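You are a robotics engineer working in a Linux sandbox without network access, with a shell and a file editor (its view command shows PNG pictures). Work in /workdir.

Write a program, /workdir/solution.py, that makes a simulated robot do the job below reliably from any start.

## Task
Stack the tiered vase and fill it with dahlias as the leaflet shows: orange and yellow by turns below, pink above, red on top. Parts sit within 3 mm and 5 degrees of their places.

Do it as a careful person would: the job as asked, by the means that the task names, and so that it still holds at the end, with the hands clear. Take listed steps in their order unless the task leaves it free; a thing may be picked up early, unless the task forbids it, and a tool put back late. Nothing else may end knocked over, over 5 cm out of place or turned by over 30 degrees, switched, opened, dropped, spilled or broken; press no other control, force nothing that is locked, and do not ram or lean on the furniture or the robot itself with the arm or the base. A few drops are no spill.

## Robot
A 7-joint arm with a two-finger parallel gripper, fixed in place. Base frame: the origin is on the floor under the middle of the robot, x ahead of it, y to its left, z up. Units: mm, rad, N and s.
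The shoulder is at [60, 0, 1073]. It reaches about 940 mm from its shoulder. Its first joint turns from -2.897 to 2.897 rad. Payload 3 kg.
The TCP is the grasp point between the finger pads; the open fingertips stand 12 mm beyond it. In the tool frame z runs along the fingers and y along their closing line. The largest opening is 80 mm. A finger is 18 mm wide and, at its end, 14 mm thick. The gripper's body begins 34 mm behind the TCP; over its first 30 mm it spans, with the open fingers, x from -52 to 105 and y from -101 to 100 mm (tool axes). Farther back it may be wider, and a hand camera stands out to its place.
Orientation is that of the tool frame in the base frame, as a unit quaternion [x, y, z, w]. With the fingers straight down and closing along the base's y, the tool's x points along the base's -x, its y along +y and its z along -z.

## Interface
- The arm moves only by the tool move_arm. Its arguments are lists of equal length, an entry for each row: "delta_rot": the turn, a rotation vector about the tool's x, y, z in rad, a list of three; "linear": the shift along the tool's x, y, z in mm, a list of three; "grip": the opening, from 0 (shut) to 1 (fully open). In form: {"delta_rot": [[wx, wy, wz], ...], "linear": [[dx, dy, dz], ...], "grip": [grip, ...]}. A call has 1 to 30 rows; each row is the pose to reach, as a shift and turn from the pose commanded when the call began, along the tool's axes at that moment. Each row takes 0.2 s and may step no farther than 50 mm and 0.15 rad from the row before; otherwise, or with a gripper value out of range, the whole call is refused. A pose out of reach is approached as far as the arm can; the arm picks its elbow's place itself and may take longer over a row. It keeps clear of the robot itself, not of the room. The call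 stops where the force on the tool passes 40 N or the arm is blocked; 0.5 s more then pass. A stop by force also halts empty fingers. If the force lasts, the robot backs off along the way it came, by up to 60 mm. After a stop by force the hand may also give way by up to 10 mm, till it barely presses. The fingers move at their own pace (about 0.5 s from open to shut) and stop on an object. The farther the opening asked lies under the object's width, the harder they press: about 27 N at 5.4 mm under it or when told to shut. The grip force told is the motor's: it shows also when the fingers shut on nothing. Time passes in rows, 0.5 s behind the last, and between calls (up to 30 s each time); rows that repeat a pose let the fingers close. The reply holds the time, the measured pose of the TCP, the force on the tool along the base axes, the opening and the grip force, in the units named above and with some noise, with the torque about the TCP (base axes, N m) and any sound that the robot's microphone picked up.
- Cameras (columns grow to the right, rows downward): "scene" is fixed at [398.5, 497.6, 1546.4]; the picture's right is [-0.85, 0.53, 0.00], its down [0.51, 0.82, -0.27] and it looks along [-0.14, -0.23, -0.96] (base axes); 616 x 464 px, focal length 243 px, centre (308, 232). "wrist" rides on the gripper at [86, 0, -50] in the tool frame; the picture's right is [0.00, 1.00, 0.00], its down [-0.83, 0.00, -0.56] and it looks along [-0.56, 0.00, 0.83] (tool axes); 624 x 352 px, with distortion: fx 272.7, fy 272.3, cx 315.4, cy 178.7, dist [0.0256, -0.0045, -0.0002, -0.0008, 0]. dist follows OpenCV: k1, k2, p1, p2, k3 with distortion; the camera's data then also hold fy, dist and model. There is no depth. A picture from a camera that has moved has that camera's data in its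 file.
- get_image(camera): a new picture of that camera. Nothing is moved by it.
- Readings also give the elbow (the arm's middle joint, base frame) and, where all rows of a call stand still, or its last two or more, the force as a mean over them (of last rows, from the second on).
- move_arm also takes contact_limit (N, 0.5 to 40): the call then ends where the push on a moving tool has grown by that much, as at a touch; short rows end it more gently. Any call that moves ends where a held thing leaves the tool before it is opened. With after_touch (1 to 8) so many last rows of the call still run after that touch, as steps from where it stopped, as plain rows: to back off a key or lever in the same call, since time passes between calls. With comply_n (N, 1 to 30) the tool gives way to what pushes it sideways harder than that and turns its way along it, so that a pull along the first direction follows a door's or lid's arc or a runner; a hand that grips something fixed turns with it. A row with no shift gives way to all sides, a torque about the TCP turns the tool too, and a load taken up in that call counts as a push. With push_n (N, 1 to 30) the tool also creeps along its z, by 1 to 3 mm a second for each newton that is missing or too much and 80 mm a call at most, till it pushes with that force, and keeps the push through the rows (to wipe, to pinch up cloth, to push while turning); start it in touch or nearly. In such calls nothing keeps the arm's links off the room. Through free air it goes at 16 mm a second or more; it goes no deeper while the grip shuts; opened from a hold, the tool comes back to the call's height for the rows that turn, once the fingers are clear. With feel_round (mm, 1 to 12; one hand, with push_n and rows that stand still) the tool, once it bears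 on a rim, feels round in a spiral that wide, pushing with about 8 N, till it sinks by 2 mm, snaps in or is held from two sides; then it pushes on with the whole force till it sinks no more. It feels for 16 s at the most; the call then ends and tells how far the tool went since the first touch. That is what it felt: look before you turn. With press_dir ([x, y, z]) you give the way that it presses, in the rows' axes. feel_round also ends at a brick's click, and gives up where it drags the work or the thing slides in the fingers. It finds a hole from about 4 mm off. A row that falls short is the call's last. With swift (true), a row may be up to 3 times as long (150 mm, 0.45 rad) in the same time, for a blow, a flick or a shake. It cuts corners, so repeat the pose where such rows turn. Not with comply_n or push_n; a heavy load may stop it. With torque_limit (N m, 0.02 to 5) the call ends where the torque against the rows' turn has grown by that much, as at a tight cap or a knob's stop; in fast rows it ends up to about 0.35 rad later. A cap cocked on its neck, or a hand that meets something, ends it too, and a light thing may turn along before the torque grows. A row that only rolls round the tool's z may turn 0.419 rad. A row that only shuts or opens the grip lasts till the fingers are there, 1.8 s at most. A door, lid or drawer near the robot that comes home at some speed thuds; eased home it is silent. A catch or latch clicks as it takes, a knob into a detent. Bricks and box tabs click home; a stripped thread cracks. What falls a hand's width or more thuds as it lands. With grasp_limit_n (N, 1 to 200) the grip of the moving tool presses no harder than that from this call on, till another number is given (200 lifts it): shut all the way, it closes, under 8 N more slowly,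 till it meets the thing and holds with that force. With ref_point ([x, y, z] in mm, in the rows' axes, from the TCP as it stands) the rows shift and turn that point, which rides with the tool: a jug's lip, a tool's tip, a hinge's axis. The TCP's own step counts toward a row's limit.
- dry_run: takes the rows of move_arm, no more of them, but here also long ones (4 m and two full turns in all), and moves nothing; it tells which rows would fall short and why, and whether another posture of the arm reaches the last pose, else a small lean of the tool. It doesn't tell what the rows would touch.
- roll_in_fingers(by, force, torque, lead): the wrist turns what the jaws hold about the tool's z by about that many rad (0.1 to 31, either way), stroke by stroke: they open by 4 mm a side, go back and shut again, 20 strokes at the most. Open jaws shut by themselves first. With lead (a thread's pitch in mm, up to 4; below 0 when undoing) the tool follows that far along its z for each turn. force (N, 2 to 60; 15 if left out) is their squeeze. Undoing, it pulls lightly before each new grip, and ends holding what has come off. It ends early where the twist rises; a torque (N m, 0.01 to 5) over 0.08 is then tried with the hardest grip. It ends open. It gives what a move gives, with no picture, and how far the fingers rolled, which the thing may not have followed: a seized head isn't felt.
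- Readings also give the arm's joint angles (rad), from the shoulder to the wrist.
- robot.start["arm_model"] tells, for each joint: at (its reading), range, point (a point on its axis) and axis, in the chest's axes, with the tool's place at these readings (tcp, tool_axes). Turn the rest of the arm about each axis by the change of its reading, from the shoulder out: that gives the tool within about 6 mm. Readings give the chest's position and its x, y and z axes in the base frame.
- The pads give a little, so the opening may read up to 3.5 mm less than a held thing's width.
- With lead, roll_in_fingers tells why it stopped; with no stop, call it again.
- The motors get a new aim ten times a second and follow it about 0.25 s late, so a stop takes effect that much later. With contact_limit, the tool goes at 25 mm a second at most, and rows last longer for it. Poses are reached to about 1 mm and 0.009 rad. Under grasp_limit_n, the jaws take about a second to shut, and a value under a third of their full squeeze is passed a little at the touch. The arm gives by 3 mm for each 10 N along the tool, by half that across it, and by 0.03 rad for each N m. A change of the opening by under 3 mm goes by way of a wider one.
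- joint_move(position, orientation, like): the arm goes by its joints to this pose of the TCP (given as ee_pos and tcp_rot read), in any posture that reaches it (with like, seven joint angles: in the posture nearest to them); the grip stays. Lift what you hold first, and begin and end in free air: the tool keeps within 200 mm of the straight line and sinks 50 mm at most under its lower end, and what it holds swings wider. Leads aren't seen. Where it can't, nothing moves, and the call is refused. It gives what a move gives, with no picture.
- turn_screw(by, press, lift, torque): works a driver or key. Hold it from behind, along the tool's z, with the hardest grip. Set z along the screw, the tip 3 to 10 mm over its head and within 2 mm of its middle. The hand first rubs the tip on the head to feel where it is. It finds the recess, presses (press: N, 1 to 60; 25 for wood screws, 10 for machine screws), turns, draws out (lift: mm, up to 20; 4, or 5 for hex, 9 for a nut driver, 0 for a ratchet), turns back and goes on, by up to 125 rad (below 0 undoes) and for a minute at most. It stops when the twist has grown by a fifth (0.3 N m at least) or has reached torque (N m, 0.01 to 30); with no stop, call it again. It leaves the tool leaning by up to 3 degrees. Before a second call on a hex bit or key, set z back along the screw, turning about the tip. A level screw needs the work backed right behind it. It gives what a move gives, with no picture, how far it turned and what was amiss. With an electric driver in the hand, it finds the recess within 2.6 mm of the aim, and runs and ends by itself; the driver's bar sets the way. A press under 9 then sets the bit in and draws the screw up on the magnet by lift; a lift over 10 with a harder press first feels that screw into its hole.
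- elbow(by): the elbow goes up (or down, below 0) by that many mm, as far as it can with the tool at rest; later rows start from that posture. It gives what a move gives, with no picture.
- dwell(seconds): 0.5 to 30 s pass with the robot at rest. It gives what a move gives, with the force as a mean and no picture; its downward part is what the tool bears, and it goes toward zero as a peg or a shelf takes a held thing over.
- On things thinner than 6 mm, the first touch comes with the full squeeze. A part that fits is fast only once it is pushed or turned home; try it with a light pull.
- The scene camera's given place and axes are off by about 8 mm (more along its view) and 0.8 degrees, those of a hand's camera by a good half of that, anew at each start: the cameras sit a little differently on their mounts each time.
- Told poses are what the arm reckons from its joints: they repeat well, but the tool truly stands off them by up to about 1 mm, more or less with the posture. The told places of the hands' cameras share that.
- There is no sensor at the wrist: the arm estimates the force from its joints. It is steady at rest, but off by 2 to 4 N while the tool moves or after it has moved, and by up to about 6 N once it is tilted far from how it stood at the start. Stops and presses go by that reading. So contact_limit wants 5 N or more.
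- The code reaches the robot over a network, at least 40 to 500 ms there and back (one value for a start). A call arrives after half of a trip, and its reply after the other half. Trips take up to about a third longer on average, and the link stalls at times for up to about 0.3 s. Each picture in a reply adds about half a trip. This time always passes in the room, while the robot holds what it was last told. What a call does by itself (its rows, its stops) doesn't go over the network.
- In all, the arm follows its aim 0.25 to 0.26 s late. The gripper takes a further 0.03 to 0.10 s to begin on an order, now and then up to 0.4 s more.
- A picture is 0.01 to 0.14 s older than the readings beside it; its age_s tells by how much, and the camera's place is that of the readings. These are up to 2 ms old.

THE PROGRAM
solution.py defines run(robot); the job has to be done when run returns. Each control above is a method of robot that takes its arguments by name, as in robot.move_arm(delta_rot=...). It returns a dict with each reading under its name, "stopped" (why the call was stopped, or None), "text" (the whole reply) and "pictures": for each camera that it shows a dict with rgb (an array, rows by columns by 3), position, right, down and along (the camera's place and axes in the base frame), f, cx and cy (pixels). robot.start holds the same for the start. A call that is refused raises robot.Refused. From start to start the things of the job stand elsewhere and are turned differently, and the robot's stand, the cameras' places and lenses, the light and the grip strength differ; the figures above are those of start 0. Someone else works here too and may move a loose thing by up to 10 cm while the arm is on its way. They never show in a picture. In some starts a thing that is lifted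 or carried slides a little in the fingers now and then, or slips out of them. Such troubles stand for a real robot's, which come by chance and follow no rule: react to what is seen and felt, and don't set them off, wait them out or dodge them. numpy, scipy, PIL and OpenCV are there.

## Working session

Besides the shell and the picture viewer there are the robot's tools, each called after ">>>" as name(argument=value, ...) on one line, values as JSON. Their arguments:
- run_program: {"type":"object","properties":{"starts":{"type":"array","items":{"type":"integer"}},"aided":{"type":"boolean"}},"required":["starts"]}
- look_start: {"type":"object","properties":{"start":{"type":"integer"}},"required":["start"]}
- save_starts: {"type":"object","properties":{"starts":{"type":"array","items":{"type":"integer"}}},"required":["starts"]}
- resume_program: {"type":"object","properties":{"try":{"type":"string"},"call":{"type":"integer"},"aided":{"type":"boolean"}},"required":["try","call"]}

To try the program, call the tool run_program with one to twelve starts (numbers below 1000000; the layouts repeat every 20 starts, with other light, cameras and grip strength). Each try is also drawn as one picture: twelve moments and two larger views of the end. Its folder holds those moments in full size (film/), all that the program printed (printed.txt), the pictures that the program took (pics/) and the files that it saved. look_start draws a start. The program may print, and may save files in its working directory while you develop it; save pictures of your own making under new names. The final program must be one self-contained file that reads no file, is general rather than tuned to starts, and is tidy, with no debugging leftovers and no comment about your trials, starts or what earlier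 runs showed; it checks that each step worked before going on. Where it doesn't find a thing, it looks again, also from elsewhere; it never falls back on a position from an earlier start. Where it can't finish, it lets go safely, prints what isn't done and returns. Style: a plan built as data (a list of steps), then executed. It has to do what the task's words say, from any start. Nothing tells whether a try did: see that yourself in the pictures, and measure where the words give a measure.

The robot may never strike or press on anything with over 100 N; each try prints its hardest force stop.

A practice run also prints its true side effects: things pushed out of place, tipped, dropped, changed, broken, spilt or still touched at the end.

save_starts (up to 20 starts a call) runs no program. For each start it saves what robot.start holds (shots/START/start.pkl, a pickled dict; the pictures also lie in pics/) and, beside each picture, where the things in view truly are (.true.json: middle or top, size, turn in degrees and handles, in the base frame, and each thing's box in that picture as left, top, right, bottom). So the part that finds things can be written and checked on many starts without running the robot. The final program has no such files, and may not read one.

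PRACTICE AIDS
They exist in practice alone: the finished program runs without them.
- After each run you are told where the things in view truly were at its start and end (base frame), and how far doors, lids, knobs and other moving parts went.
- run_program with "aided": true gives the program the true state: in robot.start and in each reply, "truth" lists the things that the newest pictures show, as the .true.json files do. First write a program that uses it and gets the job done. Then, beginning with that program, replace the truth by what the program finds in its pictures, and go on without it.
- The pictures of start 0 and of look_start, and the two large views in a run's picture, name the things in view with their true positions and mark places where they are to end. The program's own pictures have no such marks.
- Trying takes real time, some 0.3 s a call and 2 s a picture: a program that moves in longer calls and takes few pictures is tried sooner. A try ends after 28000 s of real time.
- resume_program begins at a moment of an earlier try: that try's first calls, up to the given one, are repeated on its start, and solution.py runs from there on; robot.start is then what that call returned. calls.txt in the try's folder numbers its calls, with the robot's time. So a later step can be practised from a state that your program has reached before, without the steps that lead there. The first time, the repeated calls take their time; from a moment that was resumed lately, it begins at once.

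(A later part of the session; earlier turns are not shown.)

>>> run_program(starts=[41000,52101,63202,74303,85404,96505,107606,118707,129808,140909,152010,163116])

```text
start 41000: the program ran to its end; ended at 459 s after 260 calls; force stops 0; side effects: none; picture: runs/022_start41000/film.png
truly, at the start (base frame, mm): tiered vase middle [283.0, 561.0, 793.0], turned -9.0 degrees; spouted tier middle [58.0, 517.0, 811.0], turned 5.0 degrees; top tier middle [462.0, 465.0, 798.0], turned 5.0 degrees; orange dahlia middle [531.0, 534.0, 829.0], turned 5.0 degrees; yellow dahlia middle [-139.0, 470.0, 829.0], turned 5.0 degrees; orange dahlia middle [-82.0, 566.0, 829.0], turned 5.0 degrees; yellow dahlia middle [606.0, 454.0, 829.0], turned 5.0 degrees; orange dahlia middle [672.0, 460.0, 829.0], turned 5.0 degrees; yellow dahlia middle [-148.0, 560.0, 829.0], turned 5.0 degrees; pink dahlia middle [-16.0, 572.0, 829.0], turned 5.0 degrees; pink dahlia middle [-72.0, 480.0, 829.0], turned 5.0 degrees; pink dahlia middle [662.0, 546.0, 829.0], turned 5.0 degrees; pink dahlia middle [539.0, 444.0, 829.0], turned 5.0 degrees; red dahlia middle [598.0, 544.0, 829.0], turned 5.0 degrees; long dahlia rack middle [-29.0, 529.0, 781.0], turned 5.0 degrees
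truly, at the end (base frame, mm): tiered vase middle [283.0, 561.0, 793.0], turned -9.0 degrees; spouted tier middle [283.0, 562.0, 842.0], turned -99.0 degrees; top tier middle [282.0, 561.0, 903.0], turned 97.0 degrees; orange dahlia middle [369.0, 549.0, 835.0], turned 129.0 degrees; yellow dahlia middle [197.0, 575.0, 835.0], turned -13.0 degrees; orange dahlia middle [252.0, 643.0, 835.0], turned -73.0 degrees; yellow dahlia middle [338.0, 629.0, 835.0], turned 46.0 degrees; orange dahlia middle [228.0, 494.0, 835.0], turned -60.0 degrees; yellow dahlia middle [314.0, 480.0, 835.0], turned 15.0 degrees; pink dahlia middle [253.0, 602.0, 881.0], turned -68.0 degrees; pink dahlia middle [242.0, 532.0, 881.0], turned -96.0 degrees; pink dahlia middle [312.0, 521.0, 881.0], turned 87.0 degrees; pink dahlia middle [323.0, 591.0, 881.0], turned -38.0 degrees; red dahlia middle [283.0, 559.0, 949.0], turned 26.0 degrees; leaflet middle [277.0, 780.0, 893.0], turned -1.0 degrees; short dahlia rack middle [560.0, 494.0, 781.0], turned 5.0 degrees
truly, parts that move: spray bottle trigger turns from 0 (shut) to 20 (open) degrees: -0 at the start, -0 to -0 on the way, -0 at the end
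The vase is stacked and filled.

start 52101: the program ran to its end; ended at 467 s after 260 calls; force stops 0; side effects: none; picture: runs/022_start52101/film.png
truly, at the start (base frame, mm): tiered vase middle [582.0, 155.0, 793.0], turned -49.0 degrees; spouted tier middle [360.0, 307.0, 811.0], turned -55.0 degrees; top tier middle [678.0, 1.0, 798.0], turned -46.0 degrees; orange dahlia middle [775.0, -8.0, 829.0], turned -46.0 degrees; yellow dahlia middle [221.0, 454.0, 829.0], turned -55.0 degrees; orange dahlia middle [333.0, 453.0, 829.0], turned -55.0 degrees; yellow dahlia middle [760.0, -118.0, 829.0], turned -46.0 degrees; orange dahlia middle [807.0, -165.0, 829.0], turned -46.0 degrees; yellow dahlia middle [294.0, 507.0, 829.0], turned -55.0 degrees; pink dahlia middle [371.0, 399.0, 829.0], turned -55.0 degrees; pink dahlia middle [263.0, 401.0, 829.0], turned -55.0 degrees; pink dahlia middle [867.0, -103.0, 829.0], turned -46.0 degrees; pink dahlia middle [710.0, -71.0, 829.0], turned -46.0 degrees; red dahlia middle [825.0, -54.0, 829.0], turned -46.0 degrees; short dahlia rack middle [762.0, -56.0, 781.0], turned -46.0 degrees
truly, at the end (base frame, mm): tiered vase middle [582.0, 155.0, 793.0], turned -49.0 degrees; spouted tier middle [582.0, 155.0, 842.0], turned -139.0 degrees; top tier middle [583.0, 155.0, 903.0], turned 46.0 degrees; orange dahlia middle [640.0, 89.0, 835.0], turned 94.0 degrees; yellow dahlia middle [525.0, 220.0, 835.0], turned 177.0 degrees; orange dahlia middle [611.0, 237.0, 835.0], turned -114.0 degrees; yellow dahlia middle [668.0, 171.0, 835.0], turned 6.0 degrees; orange dahlia middle [497.0, 138.0, 835.0], turned 93.0 degrees; yellow dahlia middle [554.0, 72.0, 835.0], turned -113.0 degrees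; pink dahlia middle [586.0, 205.0, 881.0], turned -109.0 degrees; pink dahlia middle [532.0, 159.0, 881.0], turned -156.0 degrees; pink dahlia middle [579.0, 105.0, 881.0], turned 48.0 degrees; pink dahlia middle [633.0, 152.0, 881.0], turned -80.0 degrees; red dahlia middle [583.0, 156.0, 949.0], turned -25.0 degrees; leaflet middle [739.0, 356.0, 893.0], turned -43.0 degrees; short dahlia rack middle [762.0, -56.0, 781.0], turned -46.0 degrees
The vase is stacked and filled.

start 63202: the program ran to its end; ended at 459 s after 260 calls; force stops 0; side effects: none; picture: runs/022_start63202/film.png
truly, at the start (base frame, mm): tiered vase middle [303.0, 583.0, 793.0], turned -1.0 degrees; spouted tier middle [102.0, 512.0, 811.0], turned -5.0 degrees; top tier middle [476.0, 473.0, 798.0], turned -3.0 degrees; orange dahlia middle [552.0, 532.0, 829.0], turned -3.0 degrees; yellow dahlia middle [-101.0, 502.0, 829.0], turned -5.0 degrees; orange dahlia middle [-27.0, 586.0, 829.0], turned -5.0 degrees; yellow dahlia middle [617.0, 442.0, 829.0], turned -3.0 degrees; orange dahlia middle [683.0, 440.0, 829.0], turned -3.0 degrees; yellow dahlia middle [-93.0, 592.0, 829.0], turned -5.0 degrees; pink dahlia middle [39.0, 580.0, 829.0], turned -5.0 degrees; pink dahlia middle [-33.0, 500.0, 829.0], turned -5.0 degrees; pink dahlia middle [684.0, 526.0, 829.0], turned -3.0 degrees; pink dahlia middle [548.0, 442.0, 829.0], turned -3.0 degrees; red dahlia middle [621.0, 533.0, 829.0], turned -3.0 degrees; long dahlia rack middle [19.0, 540.0, 781.0], turned -5.0 degrees; leaflet middle [277.0, 805.0, 893.0], turned -1.0 degrees
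truly, at the end (base frame, mm): tiered vase middle [303.0, 583.0, 793.0], turned -1.0 degrees; spouted tier middle [303.0, 583.0, 842.0], turned -91.0 degrees; top tier middle [303.0, 583.0, 903.0], turned 96.0 degrees; orange dahlia middle [390.0, 581.0, 835.0], turned 16.0 degrees; yellow dahlia middle [216.0, 585.0, 835.0], turned -5.0 degrees; orange dahlia middle [261.0, 659.0, 835.0], turned -61.0 degrees; yellow dahlia middle [344.0, 506.0, 835.0], turned 72.0 degrees; orange dahlia middle [258.0, 508.0, 835.0], turned -73.0 degrees; yellow dahlia middle [348.0, 657.0, 835.0], turned 84.0 degrees; pink dahlia middle [269.0, 619.0, 881.0], turned -62.0 degrees; pink dahlia middle [267.0, 548.0, 881.0], turned -101.0 degrees; pink dahlia middle [338.0, 547.0, 881.0], turned 97.0 degrees; pink dahlia middle [340.0, 617.0, 881.0], turned -39.0 degrees; red dahlia middle [304.0, 584.0, 948.0], turned 15.0 degrees; leaflet middle [277.0, 805.0, 893.0], turned -1.0 degrees; short dahlia rack middle [576.0, 488.0, 781.0], turned -3.0 degrees
The vase is stacked and filled.

start 74303: the program ran to its end; ended at 436 s after 262 calls; force stops 0; side effects: none; picture: runs/022_start74303/film.png
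truly, at the start (base frame, mm): tiered vase middle [605.0, 227.0, 793.0], turned -46.0 degrees; spouted tier middle [379.0, 318.0, 811.0], turned -51.0 degrees; top tier middle [670.0, 19.0, 798.0], turned -45.0 degrees; orange dahlia middle [766.0, 11.0, 829.0], turned -45.0 degrees; yellow dahlia middle [231.0, 456.0, 829.0], turned -51.0 degrees; orange dahlia middle [343.0, 462.0, 829.0], turned -51.0 degrees; yellow dahlia middle [753.0, -99.0, 829.0], turned -45.0 degrees; orange dahlia middle [800.0, -145.0, 829.0], turned -45.0 degrees; yellow dahlia middle [301.0, 513.0, 829.0], turned -51.0 degrees; pink dahlia middle [384.0, 410.0, 829.0], turned -51.0 degrees; pink dahlia middle [277.0, 405.0, 829.0], turned -51.0 degrees; pink dahlia middle [860.0, -83.0, 829.0], turned -45.0 degrees; pink dahlia middle [703.0, -53.0, 829.0], turned -45.0 degrees; red dahlia middle [817.0, -35.0, 829.0], turned -45.0 degrees; long dahlia rack middle [341.0, 396.0, 781.0], turned -51.0 degrees; leaflet middle [760.0, 374.0, 893.0], turned -44.0 degrees
truly, at the end (base frame, mm): tiered vase middle [605.0, 227.0, 793.0], turned -46.0 degrees; spouted tier middle [605.0, 227.0, 842.0], turned -136.0 degrees; top tier middle [606.0, 227.0, 903.0], turned 50.0 degrees; orange dahlia middle [665.0, 164.0, 835.0], turned 88.0 degrees; yellow dahlia middle [581.0, 143.0, 835.0], turned -85.0 degrees; orange dahlia middle [629.0, 310.0, 835.0], turned -117.0 degrees; yellow dahlia middle [690.0, 247.0, 835.0], turned 9.0 degrees; orange dahlia middle [520.0, 206.0, 835.0], turned -49.0 degrees; yellow dahlia middle [545.0, 290.0, 835.0], turned 169.0 degrees; pink dahlia middle [606.0, 277.0, 881.0], turned -115.0 degrees; pink dahlia middle [555.0, 228.0, 881.0], turned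 -149.0 degrees; pink dahlia middle [605.0, 176.0, 881.0], turned 47.0 degrees; pink dahlia middle [656.0, 226.0, 881.0], turned -77.0 degrees; red dahlia middle [607.0, 228.0, 949.0], turned -21.0 degrees; leaflet middle [760.0, 374.0, 893.0], turned -44.0 degrees; short dahlia rack middle [754.0, -37.0, 781.0], turned -45.0 degrees
The vase is stacked and filled.

start 85404: the program ran to its end; ended at 457 s after 261 calls; force stops 0; side effects: none; picture: runs/022_start85404/film.png
truly, at the start (base frame, mm): tiered vase middle [267.0, 536.0, 793.0], turned 15.0 degrees; spouted tier middle [71.0, 506.0, 811.0], turned 10.0 degrees; top tier middle [458.0, 467.0, 798.0], turned 1.0 degrees; orange dahlia middle [530.0, 531.0, 829.0], turned 1.0 degrees; yellow dahlia middle [-122.0, 443.0, 829.0], turned 10.0 degrees; orange dahlia middle [-73.0, 544.0, 829.0], turned 10.0 degrees; yellow dahlia middle [601.0, 446.0, 829.0], turned 1.0 degrees; orange dahlia middle [667.0, 449.0, 829.0], turned 1.0 degrees; yellow dahlia middle [-138.0, 532.0, 829.0], turned 10.0 degrees; pink dahlia middle [-8.0, 555.0, 829.0], turned 10.0 degrees; pink dahlia middle [-56.0, 459.0, 829.0], turned 10.0 degrees; pink dahlia middle [663.0, 535.0, 829.0], turned 1.0 degrees; pink dahlia middle [533.0, 441.0, 829.0], turned 1.0 degrees; red dahlia middle [599.0, 537.0, 829.0], turned 1.0 degrees; long dahlia rack middle [-17.0, 511.0, 781.0], turned 10.0 degrees; leaflet middle [270.0, 789.0, 893.0], turned -2.0 degrees
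truly, at the end (base frame, mm): tiered vase middle [267.0, 536.0, 793.0], turned 15.0 degrees; spouted tier middle [267.0, 537.0, 842.0], turned -74.0 degrees; top tier middle [267.0, 537.0, 903.0], turned 127.0 degrees; orange dahlia middle [351.0, 560.0, 835.0], turned 146.0 degrees; yellow dahlia middle [183.0, 513.0, 835.0], turned -112.0 degrees; orange dahlia middle [205.0, 598.0, 835.0], turned -45.0 degrees; yellow dahlia middle [289.0, 621.0, 835.0], turned 76.0 degrees; orange dahlia middle [245.0, 452.0, 835.0], turned -2.0 degrees; yellow dahlia middle [329.0, 475.0, 835.0], turned -53.0 degrees; pink dahlia middle [224.0, 561.0, 881.0], turned -50.0 degrees; pink dahlia middle [243.0, 493.0, 881.0], turned -67.0 degrees; pink dahlia middle [311.0, 512.0, 881.0], turned 111.0 degrees; pink dahlia middle [292.0, 580.0, 881.0], turned -17.0 degrees; red dahlia middle [267.0, 534.0, 948.0], turned 27.0 degrees; leaflet middle [270.0, 789.0, 893.0], turned -2.0 degrees; short dahlia rack middle [558.0, 490.0, 781.0], turned 1.0 degrees
The vase is stacked and filled.

start 96505: the program ran to its end; ended at 550 s after 261 calls; force stops 0; side effects: none; picture: runs/022_start96505/film.png
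truly, at the start (base frame, mm): tiered vase middle [287.0, 540.0, 793.0], turned -25.0 degrees; spouted tier middle [59.0, 502.0, 811.0], turned -2.0 degrees; top tier middle [466.0, 475.0, 798.0], turned -3.0 degrees; orange dahlia middle [543.0, 534.0, 829.0], turned -3.0 degrees; yellow dahlia middle [-142.0, 481.0, 829.0], turned -2.0 degrees; orange dahlia middle [-74.0, 569.0, 829.0], turned -2.0 degrees; yellow dahlia middle [608.0, 444.0, 829.0], turned -3.0 degrees; orange dahlia middle [674.0, 442.0, 829.0], turned -3.0 degrees; yellow dahlia middle [-140.0, 571.0, 829.0], turned -2.0 degrees; pink dahlia middle [-7.0, 567.0, 829.0], turned -2.0 degrees; pink dahlia middle [-74.0, 482.0, 829.0], turned -2.0 degrees; pink dahlia middle [675.0, 528.0, 829.0], turned -3.0 degrees; pink dahlia middle [539.0, 444.0, 829.0], turned -3.0 degrees; red dahlia middle [612.0, 535.0, 829.0], turned -3.0 degrees; leaflet middle [276.0, 801.0, 893.0], turned 2.0 degrees; short dahlia rack middle [567.0, 491.0, 781.0], turned -3.0 degrees
truly, at the end (base frame, mm): tiered vase middle [287.0, 540.0, 793.0], turned -25.0 degrees; spouted tier middle [286.0, 541.0, 842.0], turned -25.0 degrees; top tier middle [286.0, 541.0, 903.0], turned 102.0 degrees; orange dahlia middle [365.0, 503.0, 835.0], turned 101.0 degrees; yellow dahlia middle [294.0, 453.0, 835.0], turned -44.0 degrees; orange dahlia middle [280.0, 628.0, 835.0], turned -16.0 degrees; yellow dahlia middle [358.0, 590.0, 835.0], turned 31.0 degrees; orange dahlia middle [216.0, 490.0, 835.0], turned -37.0 degrees; yellow dahlia middle [208.0, 578.0, 835.0], turned -37.0 degrees; pink dahlia middle [269.0, 588.0, 881.0], turned -83.0 degrees; pink dahlia middle [239.0, 524.0, 881.0], turned 51.0 degrees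; pink dahlia middle [304.0, 493.0, 881.0], turned 75.0 degrees; pink dahlia middle [333.0, 558.0, 881.0], turned -62.0 degrees; red dahlia middle [289.0, 541.0, 948.0], turned 18.0 degrees; leaflet middle [276.0, 801.0, 893.0], turned 2.0 degrees; short dahlia rack middle [567.0, 491.0, 781.0], turned -3.0 degrees
The vase is stacked and filled.

start 107606: the program ran to its end; ended at 460 s after 262 calls; force stops 0; side effects: none; picture: runs/022_start107606/film.png
truly, at the start (base frame, mm): tiered vase middle [277.0, 548.0, 793.0], turned -11.0 degrees; spouted tier middle [62.0, 509.0, 811.0], turned 5.0 degrees; top tier middle [456.0, 480.0, 798.0], turned -1.0 degrees; orange dahlia middle [531.0, 541.0, 829.0], turned -1.0 degrees; yellow dahlia middle [-136.0, 465.0, 829.0], turned 5.0 degrees; orange dahlia middle [-77.0, 560.0, 829.0], turned 5.0 degrees; yellow dahlia middle [598.0, 453.0, 829.0], turned -1.0 degrees; orange dahlia middle [664.0, 453.0, 829.0], turned -1.0 degrees; yellow dahlia middle [-143.0, 555.0, 829.0], turned 5.0 degrees; pink dahlia middle [-11.0, 565.0, 829.0], turned 5.0 degrees; pink dahlia middle [-68.0, 474.0, 829.0], turned 5.0 degrees; pink dahlia middle [664.0, 539.0, 829.0], turned -1.0 degrees; pink dahlia middle [530.0, 451.0, 829.0], turned -1.0 degrees; red dahlia middle [600.0, 544.0, 829.0], turned -1.0 degrees; long dahlia rack middle [-24.0, 522.0, 781.0], turned 5.0 degrees; leaflet middle [276.0, 783.0, 893.0], turned 0.0 degrees
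truly, at the end (base frame, mm): tiered vase middle [277.0, 548.0, 793.0], turned -11.0 degrees; spouted tier middle [277.0, 548.0, 842.0], turned -99.0 degrees; top tier middle [277.0, 548.0, 903.0], turned 100.0 degrees; orange dahlia middle [362.0, 532.0, 835.0], turned 9.0 degrees; yellow dahlia middle [191.0, 564.0, 835.0], turned -15.0 degrees; orange dahlia middle [248.0, 630.0, 835.0], turned -76.0 degrees; yellow dahlia middle [334.0, 614.0, 835.0], turned 47.0 degrees; orange dahlia middle [220.0, 481.0, 835.0], turned -81.0 degrees; yellow dahlia middle [306.0, 465.0, 835.0], turned 14.0 degrees; pink dahlia middle [248.0, 589.0, 881.0], turned -70.0 degrees; pink dahlia middle [236.0, 518.0, 881.0], turned -101.0 degrees; pink dahlia middle [306.0, 507.0, 881.0], turned 92.0 degrees; pink dahlia middle [318.0, 577.0, 881.0], turned -45.0 degrees; red dahlia middle [277.0, 550.0, 949.0], turned 28.0 degrees; leaflet middle [276.0, 783.0, 893.0], turned 0.0 degrees; short dahlia rack middle [557.0, 498.0, 781.0], turned -1.0 degrees
truly, parts that move: spray bottle trigger turns from 0 (shut) to 20 (open) degrees: -0 at the start, -0 to -0 on the way, -0 at the end
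The vase is stacked and filled.

start 118707: the program ran to its end; ended at 483 s after 263 calls; force stops 0; side effects: none; picture: runs/022_start118707/film.png
truly, at the start (base frame, mm): tiered vase middle [286.0, 562.0, 793.0], turned 14.0 degrees; spouted tier middle [75.0, 469.0, 811.0], turned -7.0 degrees; top tier middle [460.0, 487.0, 798.0], turned 0.0 degrees; orange dahlia middle [534.0, 549.0, 829.0], turned 0.0 degrees; yellow dahlia middle [-127.0, 465.0, 829.0], turned -7.0 degrees; orange dahlia middle [-51.0, 547.0, 829.0], turned -7.0 degrees; yellow dahlia middle [602.0, 462.0, 829.0], turned 0.0 degrees; orange dahlia middle [668.0, 463.0, 829.0], turned 0.0 degrees; yellow dahlia middle [-117.0, 554.0, 829.0], turned -7.0 degrees; pink dahlia middle [15.0, 539.0, 829.0], turned -7.0 degrees; pink dahlia middle [-59.0, 460.0, 829.0], turned -7.0 degrees; pink dahlia middle [667.0, 549.0, 829.0], turned 0.0 degrees; pink dahlia middle [534.0, 459.0, 829.0], turned 0.0 degrees; red dahlia middle [602.0, 553.0, 829.0], turned 0.0 degrees; long dahlia rack middle [-7.0, 499.0, 781.0], turned -7.0 degrees
truly, at the end (base frame, mm): tiered vase middle [286.0, 562.0, 793.0], turned 14.0 degrees; spouted tier middle [286.0, 562.0, 842.0], turned -76.0 degrees; top tier middle [286.0, 561.0, 903.0], turned 123.0 degrees; orange dahlia middle [370.0, 583.0, 835.0], turned 35.0 degrees; yellow dahlia middle [201.0, 540.0, 835.0], turned -122.0 degrees; orange dahlia middle [225.0, 625.0, 835.0], turned -51.0 degrees; yellow dahlia middle [309.0, 646.0, 835.0], turned -27.0 degrees; orange dahlia middle [262.0, 478.0, 835.0], turned -16.0 degrees; yellow dahlia middle [346.0, 499.0, 835.0], turned -52.0 degrees; pink dahlia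 middle [243.0, 588.0, 881.0], turned -49.0 degrees; pink dahlia middle [260.0, 519.0, 881.0], turned -84.0 degrees; pink dahlia middle [329.0, 536.0, 881.0], turned 115.0 degrees; pink dahlia middle [312.0, 604.0, 881.0], turned -20.0 degrees; red dahlia middle [285.0, 563.0, 949.0], turned 24.0 degrees; leaflet middle [271.0, 798.0, 893.0], turned -2.0 degrees; short dahlia rack middle [560.0, 507.0, 781.0], turned 0.0 degrees
The vase is stacked and filled.

start 129808: the program ran to its end; ended at 447 s after 261 calls; force stops 0; side effects: none; picture: runs/022_start129808/film.png
truly, at the start (base frame, mm): tiered vase middle [243.0, 568.0, 793.0], turned -1.0 degrees; spouted tier middle [52.0, 503.0, 811.0], turned -2.0 degrees; top tier middle [453.0, 474.0, 798.0], turned -2.0 degrees; orange dahlia middle [529.0, 534.0, 829.0], turned -2.0 degrees; yellow dahlia middle [-150.0, 482.0, 829.0], turned -2.0 degrees; orange dahlia middle [-81.0, 570.0, 829.0], turned -2.0 degrees; yellow dahlia middle [595.0, 445.0, 829.0], turned -2.0 degrees; orange dahlia middle [661.0, 444.0, 829.0], turned -2.0 degrees; yellow dahlia middle [-147.0, 572.0, 829.0], turned -2.0 degrees; pink dahlia middle [-14.0, 567.0, 829.0], turned -2.0 degrees; pink dahlia middle [-82.0, 483.0, 829.0], turned -2.0 degrees; pink dahlia middle [661.0, 530.0, 829.0], turned -2.0 degrees; pink dahlia middle [527.0, 444.0, 829.0], turned -2.0 degrees; red dahlia middle [598.0, 536.0, 829.0], turned -2.0 degrees; short dahlia rack middle [554.0, 491.0, 781.0], turned -2.0 degrees
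truly, at the end (base frame, mm): tiered vase middle [243.0, 568.0, 793.0], turned -1.0 degrees; spouted tier middle [243.0, 567.0, 842.0], turned -91.0 degrees; top tier middle [244.0, 568.0, 903.0], turned 108.0 degrees; orange dahlia middle [330.0, 566.0, 835.0], turned 18.0 degrees; yellow dahlia middle [285.0, 491.0, 835.0], turned -28.0 degrees; orange dahlia middle [201.0, 644.0, 835.0], turned -74.0 degrees; yellow dahlia middle [289.0, 642.0, 835.0], turned 55.0 degrees; orange dahlia middle [198.0, 493.0, 835.0], turned 6.0 degrees; yellow dahlia middle [156.0, 570.0, 835.0], turned -12.0 degrees; pink dahlia middle [208.0, 604.0, 881.0], turned -79.0 degrees; pink dahlia middle [207.0, 533.0, 881.0], turned -97.0 degrees; pink dahlia middle [278.0, 531.0, 881.0], turned 101.0 degrees; pink dahlia middle [280.0, 602.0, 881.0], turned -36.0 degrees; red dahlia middle [244.0, 565.0, 948.0], turned 17.0 degrees; leaflet middle [269.0, 787.0, 893.0], turned -4.0 degrees
The vase is stacked and filled.

start 140909: the program ran to its end; ended at 503 s after 270 calls; force stops 0; side effects: none; picture: runs/022_start140909/film.png
truly, at the start (base frame, mm): tiered vase middle [272.0, 534.0, 793.0], turned -11.0 degrees; spouted tier middle [78.0, 484.0, 811.0], turned 1.0 degrees; top tier middle [478.0, 466.0, 798.0], turned 4.0 degrees; orange dahlia middle [547.0, 533.0, 829.0], turned 4.0 degrees; yellow dahlia middle [-123.0, 453.0, 829.0], turned 1.0 degrees; orange dahlia middle [-58.0, 544.0, 829.0], turned 1.0 degrees; yellow dahlia middle [622.0, 452.0, 829.0], turned 4.0 degrees; orange dahlia middle [687.0, 458.0, 829.0], turned 4.0 degrees; yellow dahlia middle [-124.0, 543.0, 829.0], turned 1.0 degrees; pink dahlia middle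 [8.0, 545.0, 829.0], turned 1.0 degrees; pink dahlia middle [-55.0, 457.0, 829.0], turned 1.0 degrees; pink dahlia middle [679.0, 543.0, 829.0], turned 4.0 degrees; pink dahlia middle [554.0, 444.0, 829.0], turned 4.0 degrees; red dahlia middle [615.0, 542.0, 829.0], turned 4.0 degrees
truly, at the end (base frame, mm): tiered vase middle [272.0, 534.0, 793.0], turned -11.0 degrees; spouted tier middle [272.0, 535.0, 842.0], turned -101.0 degrees; top tier middle [273.0, 534.0, 903.0], turned 124.0 degrees; orange dahlia middle [358.0, 517.0, 835.0], turned 124.0 degrees; yellow dahlia middle [187.0, 551.0, 835.0], turned -15.0 degrees; orange dahlia middle [244.0, 617.0, 835.0], turned -75.0 degrees; yellow dahlia middle [329.0, 600.0, 835.0], turned 44.0 degrees; orange dahlia middle [215.0, 469.0, 835.0], turned 100.0 degrees; yellow dahlia middle [300.0, 452.0, 835.0], turned -59.0 degrees; pink dahlia middle [244.0, 576.0, 881.0], turned -75.0 degrees; pink dahlia middle [231.0, 506.0, 881.0], turned -104.0 degrees; pink dahlia middle [301.0, 493.0, 881.0], turned 88.0 degrees; pink dahlia middle [314.0, 563.0, 881.0], turned -51.0 degrees; red dahlia middle [275.0, 533.0, 948.0], turned 43.0 degrees; leaflet middle [263.0, 777.0, 893.0], turned -2.0 degrees; short dahlia rack middle [576.0, 493.0, 781.0], turned 4.0 degrees
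The vase is stacked and filled.

start 152010: the program ran to its end; ended at 562 s after 260 calls; force stops 0; side effects: none; picture: runs/022_start152010/film.png
truly, at the start (base frame, mm): tiered vase middle [285.0, 531.0, 793.0], turned 9.0 degrees; spouted tier middle [66.0, 478.0, 811.0], turned -4.0 degrees; top tier middle [472.0, 471.0, 798.0], turned 3.0 degrees; orange dahlia middle [542.0, 537.0, 829.0], turned 3.0 degrees; yellow dahlia middle [-136.0, 464.0, 829.0], turned -4.0 degrees; orange dahlia middle [-65.0, 549.0, 829.0], turned -4.0 degrees; yellow dahlia middle [615.0, 454.0, 829.0], turned 3.0 degrees; orange dahlia middle [681.0, 459.0, 829.0], turned 3.0 degrees; yellow dahlia middle [-131.0, 553.0, 829.0], turned -4.0 degrees; pink dahlia middle [2.0, 545.0, 829.0], turned -4.0 degrees; pink dahlia middle [-68.0, 463.0, 829.0], turned -4.0 degrees; pink dahlia middle [674.0, 545.0, 829.0], turned 3.0 degrees; pink dahlia middle [547.0, 447.0, 829.0], turned 3.0 degrees; red dahlia middle [610.0, 545.0, 829.0], turned 3.0 degrees
truly, at the end (base frame, mm): tiered vase middle [285.0, 531.0, 793.0], turned 9.0 degrees; spouted tier middle [285.0, 531.0, 842.0], turned -82.0 degrees; top tier middle [285.0, 531.0, 903.0], turned 121.0 degrees; orange dahlia middle [371.0, 543.0, 835.0], turned 141.0 degrees; yellow dahlia middle [198.0, 518.0, 835.0], turned -125.0 degrees; orange dahlia middle [230.0, 599.0, 835.0], turned -55.0 degrees; yellow dahlia middle [317.0, 612.0, 835.0], turned 63.0 degrees; orange dahlia middle [253.0, 450.0, 835.0], turned -18.0 degrees; yellow dahlia middle [339.0, 462.0, 835.0], turned -66.0 degrees; pink dahlia middle [245.0, 561.0, 881.0], turned -51.0 degrees; pink dahlia middle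 [255.0, 491.0, 881.0], turned -87.0 degrees; pink dahlia middle [325.0, 500.0, 881.0], turned 103.0 degrees; pink dahlia middle [315.0, 571.0, 881.0], turned -25.0 degrees; red dahlia middle [284.0, 533.0, 948.0], turned 22.0 degrees; leaflet middle [276.0, 770.0, 893.0], turned -2.0 degrees; short dahlia rack middle [570.0, 496.0, 781.0], turned 3.0 degrees
The vase is stacked and filled.

start 163116: the program ran to its end; ended at 440 s after 261 calls; force stops 0; side effects: none; picture: runs/022_start163116/film.png
truly, at the start (base frame, mm): tiered vase middle [544.0, -273.0, 793.0], turned -68.0 degrees; spouted tier middle [513.0, -37.0, 811.0], turned -89.0 degrees; top tier middle [485.0, -455.0, 798.0], turned -94.0 degrees; orange dahlia middle [541.0, -533.0, 829.0], turned -94.0 degrees; yellow dahlia middle [482.0, 163.0, 829.0], turned -89.0 degrees; orange dahlia middle [573.0, 98.0, 829.0], turned -89.0 degrees; yellow dahlia middle [450.0, -595.0, 829.0], turned -94.0 degrees; orange dahlia middle [446.0, -661.0, 829.0], turned -94.0 degrees; yellow dahlia middle [572.0, 164.0, 829.0], turned -89.0 degrees; pink dahlia middle [574.0, 32.0, 829.0], turned -89.0 degrees; pink dahlia middle [486.0, 95.0, 829.0], turned -89.0 degrees; pink dahlia middle [532.0, -665.0, 829.0], turned -94.0 degrees; pink dahlia middle [452.0, -527.0, 829.0], turned -94.0 degrees; red dahlia middle [541.0, -601.0, 829.0], turned -94.0 degrees
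truly, at the end (base frame, mm): tiered vase middle [544.0, -273.0, 793.0], turned -68.0 degrees; spouted tier middle [544.0, -273.0, 842.0], turned -157.0 degrees; top tier middle [544.0, -273.0, 903.0], turned -12.0 degrees; orange dahlia middle [577.0, -354.0, 835.0], turned 68.0 degrees; yellow dahlia middle [511.0, -192.0, 835.0], turned 153.0 degrees; orange dahlia middle [597.0, -204.0, 835.0], turned -127.0 degrees; yellow dahlia middle [631.0, -285.0, 835.0], turned -11.0 degrees; orange dahlia middle [458.0, -262.0, 835.0], turned 49.0 degrees; yellow dahlia middle [491.0, -342.0, 835.0], turned -160.0 degrees; pink dahlia middle [563.0, -227.0, 881.0], turned -132.0 degrees; pink dahlia middle [498.0, -255.0, 881.0], turned -160.0 degrees; pink dahlia middle [525.0, -319.0, 881.0], turned 36.0 degrees; pink dahlia middle [591.0, -292.0, 881.0], turned -98.0 degrees; red dahlia middle [544.0, -271.0, 948.0], turned -72.0 degrees; leaflet middle [792.0, -263.0, 893.0], turned -92.0 degrees; short dahlia rack middle [498.0, -556.0, 781.0], turned -94.0 degrees
truly, parts that move: spray bottle trigger turns from 0 (shut) to 20 (open) degrees: -0 at the start, -0 to -0 on the way, -0 at the end
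The vase is stacked and filled.
```

```bash
cd /workdir && md5sum solution.py && wc -l solution.py && python -m py_compile solution.py && grep -nE "open\(|truth|pickle|imwrite|imread|np\.save|np\.load" solution.py; ls runs | tail -15; ls runs/022_start163116; cat runs/022_start163116/printed.txt
```

```text
ff54aa614d110ad6a793babd21c48678  solution.py
1463 solution.py
021_start30019
021_start30020
021_start30021
022_start107606
022_start118707
022_start129808
022_start140909
022_start152010
022_start163116
022_start41000
022_start52101
022_start63202
022_start74303
022_start85404
022_start96505
calls.txt
film
film.png
pics
printed.txt
solution.py
The vase is stacked and filled.
```

View /workdir/runs/022_start163116/film.png

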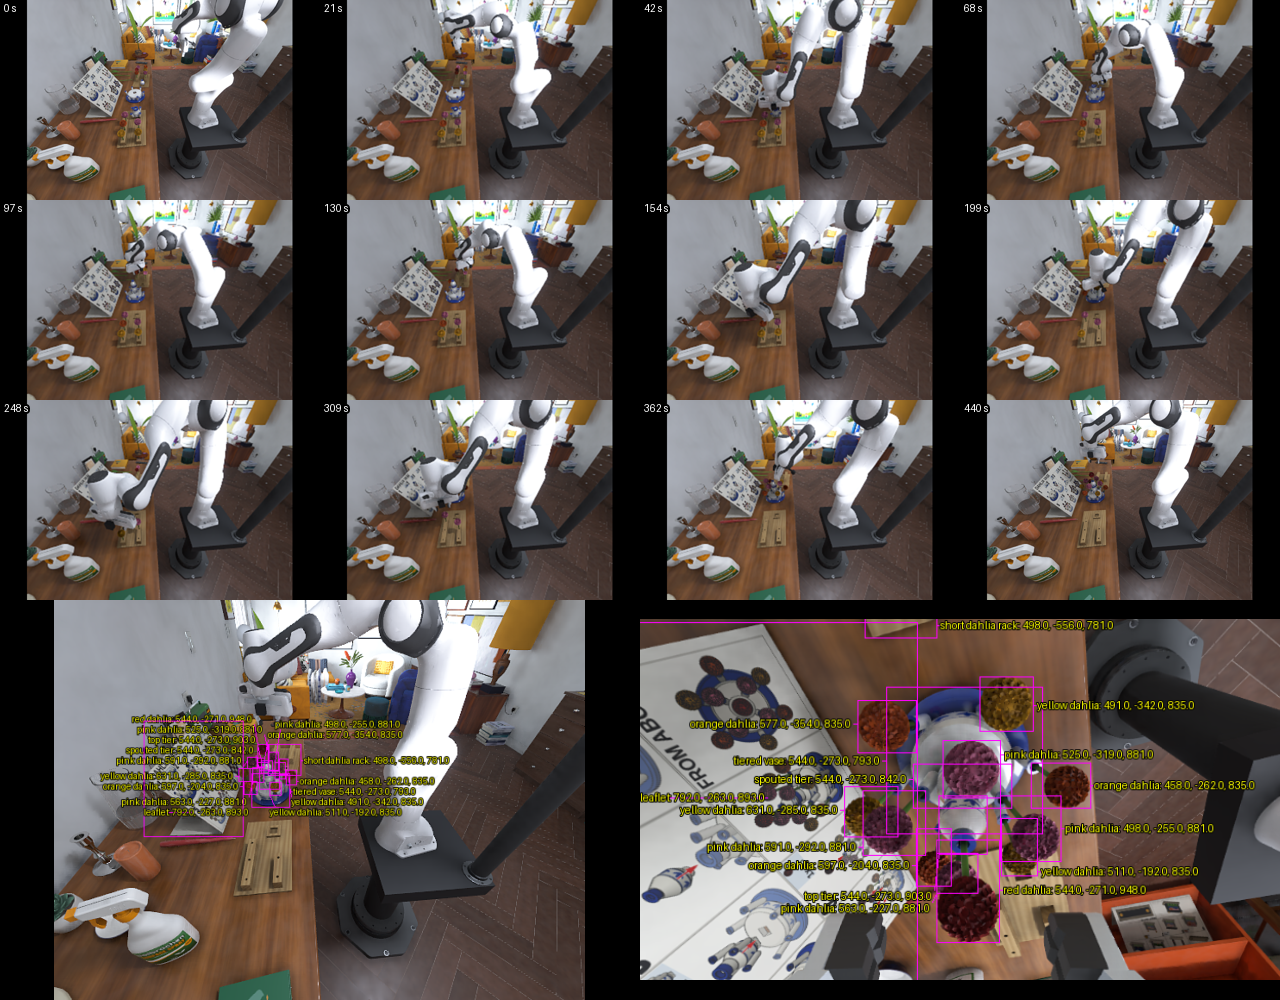

